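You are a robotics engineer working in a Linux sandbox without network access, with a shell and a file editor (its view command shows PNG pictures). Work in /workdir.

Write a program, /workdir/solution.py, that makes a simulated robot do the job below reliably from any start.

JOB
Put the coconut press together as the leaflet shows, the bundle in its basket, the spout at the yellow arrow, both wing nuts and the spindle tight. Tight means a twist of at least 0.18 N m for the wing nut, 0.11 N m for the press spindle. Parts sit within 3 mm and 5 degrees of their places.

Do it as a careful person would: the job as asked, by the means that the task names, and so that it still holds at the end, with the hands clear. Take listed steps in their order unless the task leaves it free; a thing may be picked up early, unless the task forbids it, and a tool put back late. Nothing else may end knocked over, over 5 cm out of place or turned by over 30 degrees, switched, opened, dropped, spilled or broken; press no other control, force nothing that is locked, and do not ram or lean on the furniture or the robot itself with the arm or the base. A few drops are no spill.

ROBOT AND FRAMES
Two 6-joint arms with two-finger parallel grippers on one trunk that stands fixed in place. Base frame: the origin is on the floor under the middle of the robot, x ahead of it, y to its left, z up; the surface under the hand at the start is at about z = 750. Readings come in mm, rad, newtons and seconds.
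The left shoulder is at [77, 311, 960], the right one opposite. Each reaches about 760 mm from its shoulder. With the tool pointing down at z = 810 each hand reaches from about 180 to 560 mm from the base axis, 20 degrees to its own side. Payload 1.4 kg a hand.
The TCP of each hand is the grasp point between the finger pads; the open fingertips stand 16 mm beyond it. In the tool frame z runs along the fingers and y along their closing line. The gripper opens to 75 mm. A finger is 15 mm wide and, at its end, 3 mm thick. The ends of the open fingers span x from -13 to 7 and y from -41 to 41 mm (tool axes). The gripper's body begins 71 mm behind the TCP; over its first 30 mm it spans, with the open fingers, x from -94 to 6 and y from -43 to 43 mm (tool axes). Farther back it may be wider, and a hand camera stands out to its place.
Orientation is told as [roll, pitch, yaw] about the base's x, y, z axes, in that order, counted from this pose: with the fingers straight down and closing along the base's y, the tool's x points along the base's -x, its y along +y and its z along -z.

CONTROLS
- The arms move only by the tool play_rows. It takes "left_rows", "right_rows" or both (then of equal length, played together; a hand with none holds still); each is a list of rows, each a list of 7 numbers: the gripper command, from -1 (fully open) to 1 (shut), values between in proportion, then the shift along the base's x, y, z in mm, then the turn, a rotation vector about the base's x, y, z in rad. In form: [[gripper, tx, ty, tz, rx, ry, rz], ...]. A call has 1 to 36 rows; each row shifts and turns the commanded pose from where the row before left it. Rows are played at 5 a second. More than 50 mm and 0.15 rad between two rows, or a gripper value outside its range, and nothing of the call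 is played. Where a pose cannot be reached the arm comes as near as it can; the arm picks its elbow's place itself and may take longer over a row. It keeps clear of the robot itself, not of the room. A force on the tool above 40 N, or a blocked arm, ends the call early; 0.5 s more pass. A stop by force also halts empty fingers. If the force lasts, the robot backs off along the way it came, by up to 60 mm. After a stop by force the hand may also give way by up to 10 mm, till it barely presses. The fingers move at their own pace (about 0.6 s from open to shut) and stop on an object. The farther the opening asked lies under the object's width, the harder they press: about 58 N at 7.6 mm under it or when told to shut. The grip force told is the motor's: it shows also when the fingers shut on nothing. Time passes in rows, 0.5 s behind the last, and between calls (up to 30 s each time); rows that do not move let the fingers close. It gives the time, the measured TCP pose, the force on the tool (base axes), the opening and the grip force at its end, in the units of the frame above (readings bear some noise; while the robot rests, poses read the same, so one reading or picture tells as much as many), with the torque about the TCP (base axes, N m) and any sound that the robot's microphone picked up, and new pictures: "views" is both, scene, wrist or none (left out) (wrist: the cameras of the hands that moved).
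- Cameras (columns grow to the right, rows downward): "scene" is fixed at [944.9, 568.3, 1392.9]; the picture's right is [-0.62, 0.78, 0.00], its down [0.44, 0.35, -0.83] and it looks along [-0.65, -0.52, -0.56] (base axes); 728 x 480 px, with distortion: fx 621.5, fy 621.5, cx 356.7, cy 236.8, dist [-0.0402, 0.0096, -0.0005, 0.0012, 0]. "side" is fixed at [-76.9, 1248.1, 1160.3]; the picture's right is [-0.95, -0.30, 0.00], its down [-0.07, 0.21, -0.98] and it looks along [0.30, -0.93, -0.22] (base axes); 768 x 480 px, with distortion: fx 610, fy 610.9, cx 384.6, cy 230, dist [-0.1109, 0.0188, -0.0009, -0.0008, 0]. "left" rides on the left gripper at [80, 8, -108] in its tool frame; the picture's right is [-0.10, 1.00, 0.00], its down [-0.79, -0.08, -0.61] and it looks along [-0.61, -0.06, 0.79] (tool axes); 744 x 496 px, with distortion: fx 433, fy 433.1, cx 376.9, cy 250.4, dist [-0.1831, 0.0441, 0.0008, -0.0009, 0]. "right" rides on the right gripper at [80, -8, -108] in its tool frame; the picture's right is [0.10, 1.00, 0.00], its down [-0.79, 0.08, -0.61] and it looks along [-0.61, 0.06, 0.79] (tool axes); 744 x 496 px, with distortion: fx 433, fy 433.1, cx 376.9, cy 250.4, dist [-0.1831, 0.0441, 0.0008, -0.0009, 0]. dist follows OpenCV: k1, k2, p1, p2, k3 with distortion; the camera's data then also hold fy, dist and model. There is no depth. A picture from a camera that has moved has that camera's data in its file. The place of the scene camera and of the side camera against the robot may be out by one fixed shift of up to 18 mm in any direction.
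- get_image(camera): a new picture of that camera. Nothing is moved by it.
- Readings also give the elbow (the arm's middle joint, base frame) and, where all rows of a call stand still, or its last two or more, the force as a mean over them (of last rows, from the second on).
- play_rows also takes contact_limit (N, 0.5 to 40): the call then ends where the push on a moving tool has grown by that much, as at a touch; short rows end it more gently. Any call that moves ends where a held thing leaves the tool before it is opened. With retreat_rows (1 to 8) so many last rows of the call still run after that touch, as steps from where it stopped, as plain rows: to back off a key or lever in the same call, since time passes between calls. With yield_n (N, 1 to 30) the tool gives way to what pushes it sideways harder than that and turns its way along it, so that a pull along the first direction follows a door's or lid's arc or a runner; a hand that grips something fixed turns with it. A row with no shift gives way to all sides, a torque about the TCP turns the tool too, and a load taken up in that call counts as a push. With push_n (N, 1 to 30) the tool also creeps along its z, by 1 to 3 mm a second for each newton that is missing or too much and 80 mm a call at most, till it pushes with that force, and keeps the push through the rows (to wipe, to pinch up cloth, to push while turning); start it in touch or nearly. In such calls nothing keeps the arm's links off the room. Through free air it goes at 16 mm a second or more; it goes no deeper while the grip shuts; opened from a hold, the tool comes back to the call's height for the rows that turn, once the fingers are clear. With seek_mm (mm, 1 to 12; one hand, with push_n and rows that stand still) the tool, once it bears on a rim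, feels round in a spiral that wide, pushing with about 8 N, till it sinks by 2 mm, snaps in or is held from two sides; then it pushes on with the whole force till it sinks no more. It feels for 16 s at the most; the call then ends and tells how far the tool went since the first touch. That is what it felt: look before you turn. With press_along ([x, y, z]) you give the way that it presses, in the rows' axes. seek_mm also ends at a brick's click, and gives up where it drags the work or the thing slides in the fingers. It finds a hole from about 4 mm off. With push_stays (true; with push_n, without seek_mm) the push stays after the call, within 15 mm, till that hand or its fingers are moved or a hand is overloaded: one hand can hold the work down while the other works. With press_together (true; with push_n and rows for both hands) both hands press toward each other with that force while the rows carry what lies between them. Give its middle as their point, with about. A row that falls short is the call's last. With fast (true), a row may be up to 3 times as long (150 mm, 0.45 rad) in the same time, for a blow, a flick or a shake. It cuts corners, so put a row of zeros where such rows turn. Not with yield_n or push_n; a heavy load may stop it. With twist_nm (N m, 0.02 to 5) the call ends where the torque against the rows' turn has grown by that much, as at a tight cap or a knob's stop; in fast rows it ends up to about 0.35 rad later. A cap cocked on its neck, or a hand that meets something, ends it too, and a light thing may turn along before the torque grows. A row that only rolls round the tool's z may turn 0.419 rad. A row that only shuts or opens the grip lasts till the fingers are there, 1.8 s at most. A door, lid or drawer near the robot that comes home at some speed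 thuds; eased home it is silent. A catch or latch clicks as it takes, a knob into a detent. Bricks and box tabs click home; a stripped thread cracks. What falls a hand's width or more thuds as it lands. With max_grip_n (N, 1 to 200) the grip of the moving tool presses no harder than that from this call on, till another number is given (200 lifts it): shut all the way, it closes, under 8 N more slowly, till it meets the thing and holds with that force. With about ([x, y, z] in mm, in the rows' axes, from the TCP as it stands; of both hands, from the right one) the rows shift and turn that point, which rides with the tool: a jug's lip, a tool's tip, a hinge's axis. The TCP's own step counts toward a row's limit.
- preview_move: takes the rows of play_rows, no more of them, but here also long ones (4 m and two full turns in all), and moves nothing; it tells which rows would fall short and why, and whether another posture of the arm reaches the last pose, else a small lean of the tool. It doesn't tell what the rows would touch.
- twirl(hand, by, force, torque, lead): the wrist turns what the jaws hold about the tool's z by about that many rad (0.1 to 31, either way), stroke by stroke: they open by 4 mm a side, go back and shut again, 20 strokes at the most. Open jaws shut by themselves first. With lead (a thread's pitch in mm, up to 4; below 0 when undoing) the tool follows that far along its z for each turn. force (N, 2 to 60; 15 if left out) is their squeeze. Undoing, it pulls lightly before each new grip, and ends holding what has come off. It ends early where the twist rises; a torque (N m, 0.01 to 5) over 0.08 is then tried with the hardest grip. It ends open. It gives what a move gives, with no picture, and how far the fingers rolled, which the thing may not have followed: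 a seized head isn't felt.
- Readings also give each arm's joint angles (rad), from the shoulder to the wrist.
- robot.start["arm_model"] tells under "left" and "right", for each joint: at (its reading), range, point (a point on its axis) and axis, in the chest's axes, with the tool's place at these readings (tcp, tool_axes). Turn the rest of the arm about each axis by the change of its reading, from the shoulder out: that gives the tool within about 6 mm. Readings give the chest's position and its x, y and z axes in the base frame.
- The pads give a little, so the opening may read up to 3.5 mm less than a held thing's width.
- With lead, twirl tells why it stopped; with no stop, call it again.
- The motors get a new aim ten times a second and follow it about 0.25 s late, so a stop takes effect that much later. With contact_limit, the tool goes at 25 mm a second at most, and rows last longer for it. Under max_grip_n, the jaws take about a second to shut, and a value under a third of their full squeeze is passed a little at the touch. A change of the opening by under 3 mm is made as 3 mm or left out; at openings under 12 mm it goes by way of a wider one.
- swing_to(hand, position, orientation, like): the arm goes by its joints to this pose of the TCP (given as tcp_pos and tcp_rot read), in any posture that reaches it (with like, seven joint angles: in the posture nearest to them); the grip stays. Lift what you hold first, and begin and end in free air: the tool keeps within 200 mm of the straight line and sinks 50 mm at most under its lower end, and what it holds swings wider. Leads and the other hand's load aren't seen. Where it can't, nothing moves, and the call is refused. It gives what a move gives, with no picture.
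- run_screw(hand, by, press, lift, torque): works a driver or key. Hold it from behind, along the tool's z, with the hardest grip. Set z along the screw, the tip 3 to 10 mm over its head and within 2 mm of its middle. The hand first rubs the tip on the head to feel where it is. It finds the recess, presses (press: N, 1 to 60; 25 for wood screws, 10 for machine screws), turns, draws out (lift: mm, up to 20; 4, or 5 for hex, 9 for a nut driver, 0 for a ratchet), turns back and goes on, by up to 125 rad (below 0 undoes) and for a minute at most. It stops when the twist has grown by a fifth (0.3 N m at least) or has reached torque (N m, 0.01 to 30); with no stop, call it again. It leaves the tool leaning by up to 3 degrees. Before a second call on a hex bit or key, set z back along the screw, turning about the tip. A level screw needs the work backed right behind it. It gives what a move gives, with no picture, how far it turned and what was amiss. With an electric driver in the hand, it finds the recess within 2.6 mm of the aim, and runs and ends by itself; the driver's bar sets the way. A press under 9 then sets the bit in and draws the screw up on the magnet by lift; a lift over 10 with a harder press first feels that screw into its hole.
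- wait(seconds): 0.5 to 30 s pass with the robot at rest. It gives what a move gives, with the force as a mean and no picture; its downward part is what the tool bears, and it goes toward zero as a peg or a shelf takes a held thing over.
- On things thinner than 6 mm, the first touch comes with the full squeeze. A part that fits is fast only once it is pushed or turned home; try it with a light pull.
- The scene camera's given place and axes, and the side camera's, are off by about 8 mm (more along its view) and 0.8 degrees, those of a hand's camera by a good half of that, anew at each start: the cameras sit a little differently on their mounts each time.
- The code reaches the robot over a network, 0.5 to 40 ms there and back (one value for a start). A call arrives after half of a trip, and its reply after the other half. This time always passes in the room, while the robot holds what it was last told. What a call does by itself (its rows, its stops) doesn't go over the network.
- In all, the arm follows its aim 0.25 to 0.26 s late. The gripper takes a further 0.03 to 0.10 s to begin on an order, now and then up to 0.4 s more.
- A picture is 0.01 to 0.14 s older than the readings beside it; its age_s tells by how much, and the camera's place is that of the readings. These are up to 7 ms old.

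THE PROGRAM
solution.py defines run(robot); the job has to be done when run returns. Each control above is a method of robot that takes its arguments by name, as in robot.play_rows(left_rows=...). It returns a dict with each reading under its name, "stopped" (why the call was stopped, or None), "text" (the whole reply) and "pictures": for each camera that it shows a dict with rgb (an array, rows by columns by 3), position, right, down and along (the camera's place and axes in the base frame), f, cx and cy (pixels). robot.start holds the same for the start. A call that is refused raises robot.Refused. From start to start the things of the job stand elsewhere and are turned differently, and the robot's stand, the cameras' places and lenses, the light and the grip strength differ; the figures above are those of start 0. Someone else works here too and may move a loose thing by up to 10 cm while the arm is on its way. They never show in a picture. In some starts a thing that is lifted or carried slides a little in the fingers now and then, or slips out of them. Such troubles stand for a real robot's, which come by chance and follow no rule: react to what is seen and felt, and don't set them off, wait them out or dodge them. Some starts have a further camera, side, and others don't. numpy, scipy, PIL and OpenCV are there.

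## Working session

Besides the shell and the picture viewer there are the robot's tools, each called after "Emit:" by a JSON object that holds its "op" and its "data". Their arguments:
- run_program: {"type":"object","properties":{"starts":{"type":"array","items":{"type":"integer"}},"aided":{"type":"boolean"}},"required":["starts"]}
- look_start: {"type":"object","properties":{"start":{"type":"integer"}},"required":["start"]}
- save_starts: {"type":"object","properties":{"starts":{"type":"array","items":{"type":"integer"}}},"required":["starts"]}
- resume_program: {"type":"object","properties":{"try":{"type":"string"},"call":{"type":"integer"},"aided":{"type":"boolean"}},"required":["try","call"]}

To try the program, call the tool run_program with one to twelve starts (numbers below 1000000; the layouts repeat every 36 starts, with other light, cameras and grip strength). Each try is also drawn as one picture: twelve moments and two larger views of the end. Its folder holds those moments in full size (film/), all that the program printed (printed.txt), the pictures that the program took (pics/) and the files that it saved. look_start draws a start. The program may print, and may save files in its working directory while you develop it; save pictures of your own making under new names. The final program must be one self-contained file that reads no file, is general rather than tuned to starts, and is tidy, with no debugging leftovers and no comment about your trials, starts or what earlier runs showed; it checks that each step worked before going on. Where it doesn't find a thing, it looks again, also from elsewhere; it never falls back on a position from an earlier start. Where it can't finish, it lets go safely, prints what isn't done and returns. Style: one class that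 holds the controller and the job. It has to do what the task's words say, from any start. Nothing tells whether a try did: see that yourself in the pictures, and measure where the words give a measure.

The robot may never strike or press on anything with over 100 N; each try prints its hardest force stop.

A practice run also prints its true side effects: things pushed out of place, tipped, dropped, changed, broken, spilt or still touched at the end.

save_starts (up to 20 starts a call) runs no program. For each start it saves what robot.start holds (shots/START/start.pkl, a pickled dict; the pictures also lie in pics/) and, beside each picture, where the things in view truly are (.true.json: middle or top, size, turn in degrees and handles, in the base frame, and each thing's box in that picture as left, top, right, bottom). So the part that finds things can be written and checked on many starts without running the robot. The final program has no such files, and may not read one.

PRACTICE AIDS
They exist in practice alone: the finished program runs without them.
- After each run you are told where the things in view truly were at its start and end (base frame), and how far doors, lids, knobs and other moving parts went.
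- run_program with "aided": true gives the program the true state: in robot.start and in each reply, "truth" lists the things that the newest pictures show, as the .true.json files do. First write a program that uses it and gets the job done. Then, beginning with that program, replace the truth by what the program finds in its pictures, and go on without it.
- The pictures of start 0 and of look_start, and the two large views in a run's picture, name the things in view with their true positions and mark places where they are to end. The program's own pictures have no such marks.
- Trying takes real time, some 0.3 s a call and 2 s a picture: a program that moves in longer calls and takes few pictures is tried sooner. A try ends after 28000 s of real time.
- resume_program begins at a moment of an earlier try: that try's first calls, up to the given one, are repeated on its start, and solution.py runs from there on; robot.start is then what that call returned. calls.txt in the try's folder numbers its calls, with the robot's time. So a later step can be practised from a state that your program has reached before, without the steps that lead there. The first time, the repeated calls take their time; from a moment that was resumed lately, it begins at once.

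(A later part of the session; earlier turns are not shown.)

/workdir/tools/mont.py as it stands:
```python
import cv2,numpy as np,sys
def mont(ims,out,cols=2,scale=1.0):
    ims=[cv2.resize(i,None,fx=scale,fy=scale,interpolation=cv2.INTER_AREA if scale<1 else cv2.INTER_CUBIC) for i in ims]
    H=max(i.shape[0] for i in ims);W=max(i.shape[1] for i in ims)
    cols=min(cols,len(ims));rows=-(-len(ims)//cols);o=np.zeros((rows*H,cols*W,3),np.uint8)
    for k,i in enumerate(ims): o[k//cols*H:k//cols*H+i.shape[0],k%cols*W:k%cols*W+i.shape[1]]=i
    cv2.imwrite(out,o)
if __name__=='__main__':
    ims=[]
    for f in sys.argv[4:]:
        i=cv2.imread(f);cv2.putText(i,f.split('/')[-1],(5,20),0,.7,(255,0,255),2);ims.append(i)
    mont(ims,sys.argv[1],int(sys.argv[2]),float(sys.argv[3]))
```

```bash
cd /workdir; W=150 tools/lg 025_start24 29 | grep -vE "travel .*\]  err|regrip right .* True|stroke .* False|regrip left .* True|torque_on" | sed 's/ cpu.*//' | head -130
```

```text
  30   89.4 survey => []
  30   89.4 ===== pan
  33   95.2 plan_grip pan => left m0.78 tcp[-2. 62. 26.] z[-0. -0. -1.] x[-0.99 -0.11  0.  ] stopNone
  38  102.4 take left pan => (True, 'F[ 1.3 -1.5  5.5] M[ 0.71  0.08 -0.05] o6.1', '[-2.4 -3.1 3.5 1.0 -0.6 -0.2]')
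  40  104.4 check_load left => lean 14.1 o3.2
  42  112.1 check_load left => lean 1.0 o3.2
  53  126.2 hover left => [0.4 0.1 24.9] y0.1 l0.4
  54  128.2 lower left => 16.0 F[-1.7 -0.9  2.2] M[0.07 0.16 0.02] o3.2 rel[0.1 -0.6 14.3] y0.1 l0.3
  61  132.8 set_in left pan => ('released', '[0.6 -0.3 15.0 ] y-0.1 l0.2')
  61  132.8 ===== basket
  64  141.0 plan_grip basket => right m0.97 tcp[-47. -10.  69.] z[ 0.19 -0.06 -0.98] x[-0.94  0.29 -0.2 ] stopNone
  70  154.1 take right basket => (True, 'F[-1.1 -0.7  1.9] M[-0.07  0.01 -0.01] o4.3', '[1.8 1.0 1.2 -0.1 0.2 0.1]')
  72  156.1 check_load right => lean 0.3 o4.3
  74  162.3 check_load right => lean 0.3 o4.2
  85  176.1 hover right => [0.1 0.7 44.3 ] y30.0 l0.1
  86  178.1 lower right => 16.0 F[ 0.2  0.3 -1.4] M[-0.08 -0.11  0.05] o4.2 rel[0.3 1.8 27.1] y30.0 l0.3
  87  179.6 lower right => 13.1 F[0.7 0.  0.9] M[-0.05  0.08 -0.03] o4.2 rel[1.5 0.1 19.0 -] y29.9 l0.1
  88  181.0 lower right => 5.0 F[-0.1  0.3  4.8] M[-0.13  0.27 -0.03] o4.3 rel[1.7 -0.6 18.0 -] y29.9 l0.2
  95  185.4 set_in right basket => ('released', '[1.2 0.3 18.8 ] y29.2 l0.4')
  95  185.4 ===== bundle
  98  193.0 plan_grip bundle => left m0.08 tcp[ 2.  1. 43.] z[-0.   -0.08 -1.  ] x[ 0.   -1.    0.08] stop[265. 155. 758.]
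 103  217.1 take left bundle => (True, 'F[-1.1  0.5  0. ] M[-0.02 -0.06  0.02] o55.5', '[1.2 -1.8 -1.2 0.5 0.7 0.6]')
 105  218.8 check_load left => lean 13.3 o55.5
 107  222.2 check_load left => lean 0.9 o55.5
 112  228.5 put_down left => None
 114  230.8 plan_grip bundle => right m0.15 tcp[ 1. -0. 51.] z[ 0.19 -0.02 -0.98] x[-0.98  0.08 -0.19] stopNone
 120  246.5 take right bundle => (True, 'F[-2.  -3.5  1.2] M[ 0.07 -0.01  0.01] o55.1', '[-0.4 1.5 -2.9 -0.3 -0.7 -0.1]')
 122  248.4 check_load right => lean 1.9 o55.1
 124  253.4 check_load right => lean 1.9 o55.1
 130  259.9 hover right => [0.3 -0.0 99.5 ] y150.4 l0.4
 140  270.9 hover right => [-0.7 0.5 30.0 ] y149.5 l0.4
 141  273.0 lower right => 11.0 F[-0.4 -0.5  4.8] M[-0.03 -0.03  0.  ] o55.1 rel[-0.4 0.6 23.5 ] y149.4 l0.6
 148  277.3 set_in right bundle => ('released', '[-0.1 -0.4 24.4 ] y149.2 l0.7')
 148  277.3 ===== plate
 151  285.0 plan_grip plate => left m0.97 tcp[-1.  2. 42.] z[ 0.19 -0.03 -0.98] x[-0.97  0.17 -0.2 ] stopNone
 156  294.3 take left plate => (True, 'F[-0.2 -0.6  1. ] M[-0.09  0.06  0.  ] o23.0', '[-1.4 0.5 -0.2 -0.1 0.1 -0.1]')
 158  296.3 check_load left => lean 0.8 o23.0
 160  301.1 check_load left => lean 0.6 o23.0
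 174  320.1 hover left => [0.5 0.3 95.7 0] y-60.2 l0.2
 175  322.1 lower left => 16.0 F[ 1.9 -2.  -0.8] M[0.   0.01 0.03] o23.0 rel[0.7 -0.6 83.9 -] y-60.2 l0.1
 176  323.4 lower left => 11.9 F[ 2.5 -4.   1.7] M[0.04 0.09 0.02] o23.0 rel[0.7 -0.5 75.9 -] y-60.1 l0.4
 183  327.7 set_in left plate => ('released', '[0.5 -0.8 76.2 -0] y-60.1 l0.1')
 183  327.7 ===== first tube
 186  334.9 plan_grip first tube => right m0.90 tcp[ -3.   0. 104.] z[-0.   -0.39 -0.92] x[ 0.06  0.92 -0.39] stopNone
 191  347.2 take right first tube => (True, 'F[0.4 0.8 2.6] M[0.03 0.06 0.  ] o18.6', '[1.0 0.6 -0.9 -0.0 1.0 0.2]')
 193  349.2 check_load right => lean 0.7 o18.6
 195  356.3 check_load right => lean 0.5 o18.6
 205  370.1 hover right => [85.4 -0.0 165.3 -] y-59.9 l0.2
 206  372.1 lower right => 16.0 F[1.1 2.1 0.3] M[-0.06  0.01  0.02] o18.6 rel[84.0 0.5 150.0 -] y-60.0 l0.2
 207  375.4 lower right => 139.5 F[-1.  -0.2  0. ] M[-0.02  0.03  0.  ] o18.5 rel[85.8 -0.9 20.0 -0] y-60.1 l0.9
 208  376.8 lower right => 9.5 F[-0.7 -0.6  4.2] M[-0.18  0.13  0.02] o18.5 rel[85.8 -1.5 15.0 -0] y-60.2 l1.0
 215  381.1 set_in right first tube => ('released', '[85.5 -0.5 14.9 -0] y-61.1 l0.1')
 215  381.1 ===== second tube
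 218  390.9 plan_grip second tube => right m0.90 tcp[  2.  -2. 104.] z[ 0.15  0.37 -0.92] x[-0.35 -0.84 -0.4 ] stopNone
 223  403.7 take right second tube => (True, 'F[-0.6 -0.9  1.6] M[0.02 0.04 0.  ] o18.9', '[0.1 -0.7 1.0 -0.1 -0.2 0.0]')
 225  405.7 check_load right => lean 0.3 o18.9
 227  409.3 check_load right => lean 0.8 o18.9
 241  428.3 hover right => [-85.3 0.3 165.4] y150.3 l0.2
 242  430.3 lower right => 16.0 F[0.9 0.8 0.2] M[-0.02  0.04 -0.02] o18.9 rel[-85.8 -0.4 151.2 ] y150.2 l0.2
 243  433.6 lower right => 140.7 F[-0.2  1.   1.4] M[-0.04  0.06 -0.04] o18.7 rel[-84.7 -2.1 15.4 ] y150.3 l1.3
 250  437.9 set_in right second tube => ('released', '[-85.4 -0.9 14.9] y150.1 l0.3')
 250  437.9 ===== beam
 253  445.7 plan_grip beam => right m0.78 tcp[-1.  0. 21.] z[ 0.03 -0.2  -0.98] x[-0.13  0.97 -0.2 ] stopNone
 259  456.4 take right beam => (True, 'F[-0.6  0.5  0.7] M[0.   0.07 0.03] o31.9', '[0.5 0.0 1.5 -0.1 0.1 -0.1]')
 261  458.4 check_load right => lean 0.5 o31.9
 264  467.7 check_load right => lean 0.1 o31.9
 280  489.2 hover right => [-0.2 0.0 164.8] y0.1 l0.4
 281  491.2 lower right => 16.0 F[-0.5 -0.1 -2.2] M[-0.01  0.   -0.02] o31.9 rel[-0.4 0.2 148.9] y0.1 l0.4
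 282  492.7 lower right => 24.4 F[1.7 1.  3. ] M[-0.03 -0.02 -0.04] o31.9 rel[-0.6 0.4 129.2] y0.1 l0.3
 289  497.1 set_in right beam => ('released', '[-0.4 0.3 128.9 ] y-0.0 l0.4')
 289  497.1 ===== first nut
 292  504.6 plan_grip first nut => right m0.53 tcp[-6. -0. 18.] z[-0.4  -0.15 -0.9 ] x[-0.85 -0.3   0.43] stopNone
 298  512.3 take right first nut => (True, 'F[-1.2 -0.8  0.5] M[-0.01 -0.06 -0.01] o18.9', '[0.1 0.4 1.1 -0.2 0.4 0.1]')
 300  514.1 check_load right => lean 4.7 o18.9
 302  521.9 check_load right => lean 6.4 o18.9
 320  547.7 hover right => [84.9 0.8 165.7 0] y-120.0 l0.1
 321  549.6 lower right => 13.5 F[-0.6  1.5  4. ] M[0.12 0.07 0.04] o18.9 rel[85.2 0.0 155.8 0] y-120.1 l0.3
 328  554.1 set_in right first nut => ('released', '[85.1 0.0 156.0 -0] y-119.8 l0.4')
 393  693.0 TEXT play_rows stopped in row 3 (right hand): the torque grew by the amount asked; the commanded pose is now the measured one
 399  698.8 tighten right first nut => False
 405  706.0 TEXT play_rows stopped in row 4 (right hand): the torque grew by the amount asked; the commanded pose is now the measured one
 411  711.7 tighten right first nut => False
 423  743.2 TEXT play_rows stopped in row 24 (right hand): the torque grew by the amount asked; the commanded pose is now the measured one
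 432  751.8 tighten right first nut => True
 432  751.8 stroke right first nut first nut => True 179 F[-0.8  0.4  0.1] M[-0.15  0.27  0.05] o19.2
 435  755.4 screw first nut => True
 435  755.4 ===== second nut
 438  763.5 plan_grip second nut => right m0.78 tcp[ 4.  0. 19.] z[-0.16  0.14 -0.98] x[-0.74  0.64  0.21] stopNone
 444  770.7 take right second nut => (True, 'F[-0.2  0.  -0.2] M[ 0.03  0.05 -0.03] o18.9', '[2.4 -0.1 1.6 -0.3 0.5 0.1]')
 446  772.5 check_load right => lean 1.7 o18.9
 448  776.4 check_load right => lean 0.3 o18.9
 456  786.3 hover right => [-84.8 0.2 165.3 ] y179.8 l0.3
 457  788.7 lower right => 13.5 F[ 1.4 -2.8  4.1] M[-0.09  0.09  0.04] o18.9 rel[-84.9 0.1 155.7 ] y179.8 l0.4
 464  793.1 set_in right second nut => ('released', '[-85.1 -0.1 156.1 ] y179.8 l0.4')
 529  922.9 TEXT play_rows stopped in row 3 (right hand): the torque grew by the amount asked; the commanded pose is now the measured one
 535  928.6 tighten right second nut => False
 553  970.1 TEXT play_rows stopped in row 3 (right hand): the torque grew by the amount asked; the commanded pose is now the measured one
 560  976.8 tighten right second nut => True
 560  976.8 stroke right second nut second nut => True 179 F[-1.   0.4 -0.2] M[0.12 0.25 0.11] o19.2
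 563  980.5 screw second nut => True
 563  980.5 ===== spindle
 566  988.1 plan_grip spindle => right m0.20 tcp[-26.  10.  70.] z[ 0.09 -0.07 -0.99] x[ 0.05  1.   -0.07] stop[ 311. -421.  766.]
 572 1000.7 take right spindle => (True, 'F[-1.8  1.8  0. ] M[-0.02  0.01 -0.01] o9.0', '[0.4 0.2 1.6 0.2 -0.0 0.5]')
 574 1002.6 check_load right => lean 87.1 o9.0
 576 1005.4 check_load right => lean 86.3 o9.0
 581 1011.6 put_down right => None
 583 1013.4 plan_grip spindle => right m0.19 tcp[-0. 10. 46.] z[-0.25 -0.02 -0.97] x[-0.91  0.33  0.23] stopNone
 589 1022.7 take right spindle => (True, 'F[-1.6  1.3  0.4] M[-0.01 -0.01  0.07] o21.8', '[0.8 0.9 0.7 -0.3 0.2 0.4]')
 591 1024.7 check_load right => lean 86.9 o14.8
 593 1031.4 check_load right => lean 1.6 o14.8
 602 1042.0 hover right => [-0.1 -0.1 156.3] y60.2 l0.5
 603 1044.5 lower right => 11.0 F[-2.2 -2.6  3.6] M[-0.08  0.24 -0.04] o14.7 rel[-0.6 -0.8 149.7 ] y59.9 l0.4
 610 1048.9 set_in right spindle => ('released', '[-0.2 0.1 150.4 -] y60.6 l0.4')
 619 1069.7 regrip right spindle => False yaw -135 lean 23 o40.0 [-0.7 0.7 13.7 -0.1 0.1 14.1] [-0.2 0.3 148.4 ] y-108.2 l0.3
 646 1114.3 regrip right spindle => False yaw 45 lean 11 o40.0 [0.6 -1.9 13.1 -0.2 -0.1 11.8] [0.1 0.3 142.5 -] y72.4 l0.2
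 655 1128.4 regrip right spindle => False yaw -135 lean 11 o40.0 [0.7 -0.7 12.1 0.0 0.2 12.2] [0.1 0.3 140.5 0] y-109.5 l0.2
 682 1177.5 regrip right spindle => False yaw -30 lean 11 o40.0 [0.0 -0.1 15.4 -0.2 0.1 12.0] [0.3 0.3 132.3 ] y-136.7 l0.6
 688 1192.8 TEXT play_rows stopped in row 27 (right hand): the torque grew by the amount asked; the commanded pose is now the measured one
 692 1196.5 tighten right spindle => True
 692 1196.5 stroke right spindle spindle => True 186 F[-1.7  0.4 -0.2] M[-0.11  0.14 -0.06] o22.5
 695 1200.0 screw spindle => True
 696 1203.0
```

```bash
cd /workdir; awk '$1>=31 && $1<=57' runs/025_start25/log.txt | grep -E "pan|miss" | cut -c1-140 | head -40; sed -n '54,58p;72,77p' runs/025_start25/calls.txt | cut -c1-200
```

```text
  32   90.7  see l pan True m0.65 w267 t0.21 [0.9 1.8 2.0 0.5 0.6 -1.9] -> [466.5 260.7 759.7] y-159.7 l0.1
  34   92.7  see l pan True m0.67 w268 t0.16 [-1.0 -2.1 -0.6 -0.0 0.1 1.1] -> [465.6 258.8 759.1] y-158.6 l0.1
  34   92.7   miss [1.3 2.6 1.3 0.0 0.2 -1.3] [  2.   7.  12. -13.   6.  -3.]
  35   94.1   miss [-0.7 -0.9 -1.5 -0.2 0.2 0.1] [  1. -13.   7.  -3.  -4.   3.]
  36   95.6 take left pan => (True, 'F[0.7 2.  4.5] M[-0.36 -0.47  0.09] o6.1', '[-4.8 4.9 6.1 -1.5 -0.8 -0.3]') cpu0.5
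  38   97.5  see l pan True m0.60 w272 t0.39 [1.5 4.9 -3.2 7.9 9.0 2.5] -> [467.  265.2 788.5] y-155.8 l11.9
  40  100.5  see l pan True m0.65 w271 t0.21 [0.1 -0.1 -0.3 0.1 0.0 -1.8] -> [474.6 268.8 792.7] y169.5 l1.0
  45  106.4  see l pan True m0.65 w285 t0.59 [0.2 0.1 0.7 -0.6 0.5 1.3] -> [474.3 268.5 761.3] y172.4 l0.2
  47  109.3  see l pan True m0.72 w256 t0.47 [0.0 -0.3 -0.8 0.5 0.7 0.3] -> [474.8 268.2 760.4] y172.7 l0.5
  47  109.3 plan_grip pan => left m0.72 tcp[-28.  55.  25.] z[ 0.37  0.16 -0.92] x[-0.85 -0.35 -0.4 ] stopNone cpu0.2
  49  112.5  see l pan True m0.61 w265 t0.27 [-0.6 0.3 -1.3 -0.1 -0.4 -0.1] -> [474.4 268.3 758.4] y172.6 l0.1
  51  114.6  see l pan True m0.61 w266 t0.12 [0.4 1.8 -1.1 -0.2 -0.1 -0.3] -> [474.6 269.8 757.6] y172.3 l0.1
  51  114.6   miss [0.1 -3.3 1.8 0.1 0.2 -0.0] [-6. 10. -5. -9. -4. -3.]
  52  116.0   miss [-1.4 -2.1 0.1 0.1 0.1 0.1] [-10.  -2.   9. -10. -11. -13.]
  53  117.5 take left pan => (True, 'F[ 1.6 -2.2  4.9] M[0.64 0.43 0.15] o5.4', '[4.2 -1.1 2.5 0.6 1.0 -1.0]') cpu0.4
  55  119.4  see l pan True m0.62 w278 t0.12 [4.9 -5.4 -10.4 -13.8 -3.8 0.6] -> [477.6 264.4 781.9] y173.3 l13.8
  56  127.8 lose pan => None cpu0.0
54 119.4 s play_rows
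55 119.4 s get_image
56 127.8 s play_rows
57 128.3 s play_rows
58 131.6 s play_rows
72 156.1 s get_image
73 156.5 s get_image
74 156.7 s get_image
75 160.3 s play_rows
76 161.3 s play_rows
77 167.8 s play_rows
```

```bash
cd /workdir; awk '$1>=70 && $1<=79' runs/025_start25/log.txt | grep -E "pan|miss|base" | cut -c1-140 | head -30; cd tools; python3 - <<'E'
import glob,cv2
from mont import mont
mont([cv2.imread('/workdir/runs/025_start25/v%04d.jpg'%n) for n in (34,55,72,73)],'/workdir/tmp/a.png',2,1)
E
```

```text
  70  154.1  see l pan True m0.36 w263 t0.49 [-3.9 -2.3 2.5 -4.0 -1.8 0.9] -> [399.8  -2.8 807.2] y20.5 l5.1
  72  156.1  see l pan False m0.31 w259 t0.46 [-0.1 -0.2 -0.4 -0.7 0.1 0.3] -> [398.5  -7.4 792.4] y20.5 l0.8
  72  156.1  see l pan True m0.64 w262 t0.41 [6.2 -1.9 -15.0 -10.6 -1.5 -3.2] -> [404.7  -9.4 777.5] y17.0 l11.5
  73  156.1  see l base True m0.77 w247 t0.11 [0.2 0.6 0.1 0.1 0.0 0.1] -> [398.5  -3.6 750. ] y20.8 l0.0
  73  156.1  see l pan True m0.65 w261 t0.37 [0.0 0.0 -0.1 -0.0 -0.1 -0.2] -> [404.6  -9.7 777.3] y16.7 l11.6
  74  156.1   miss [1.2 0.2 12.4 -11.5 -1.6 -3.8] [-5.  2. -7.  8.  2. -4.]
  75  160.3   miss [-3.8 -1.9 -13.2 -2.1 -2.3 -2.6] [-11.  83.  54. 124.  -3.  36.]
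  76  161.3   miss [7.7 -10.0 -10.2 -3.4 -5.2 -4.0] [0. 0. 0. 0. 0. 0.]
  78  167.8  see l pan True m0.64 w264 t0.44 [-2.8 2.5 0.7 4.2 4.5 0.8] -> [442.3 273.9 795.3] y-22.4 l6.6
```

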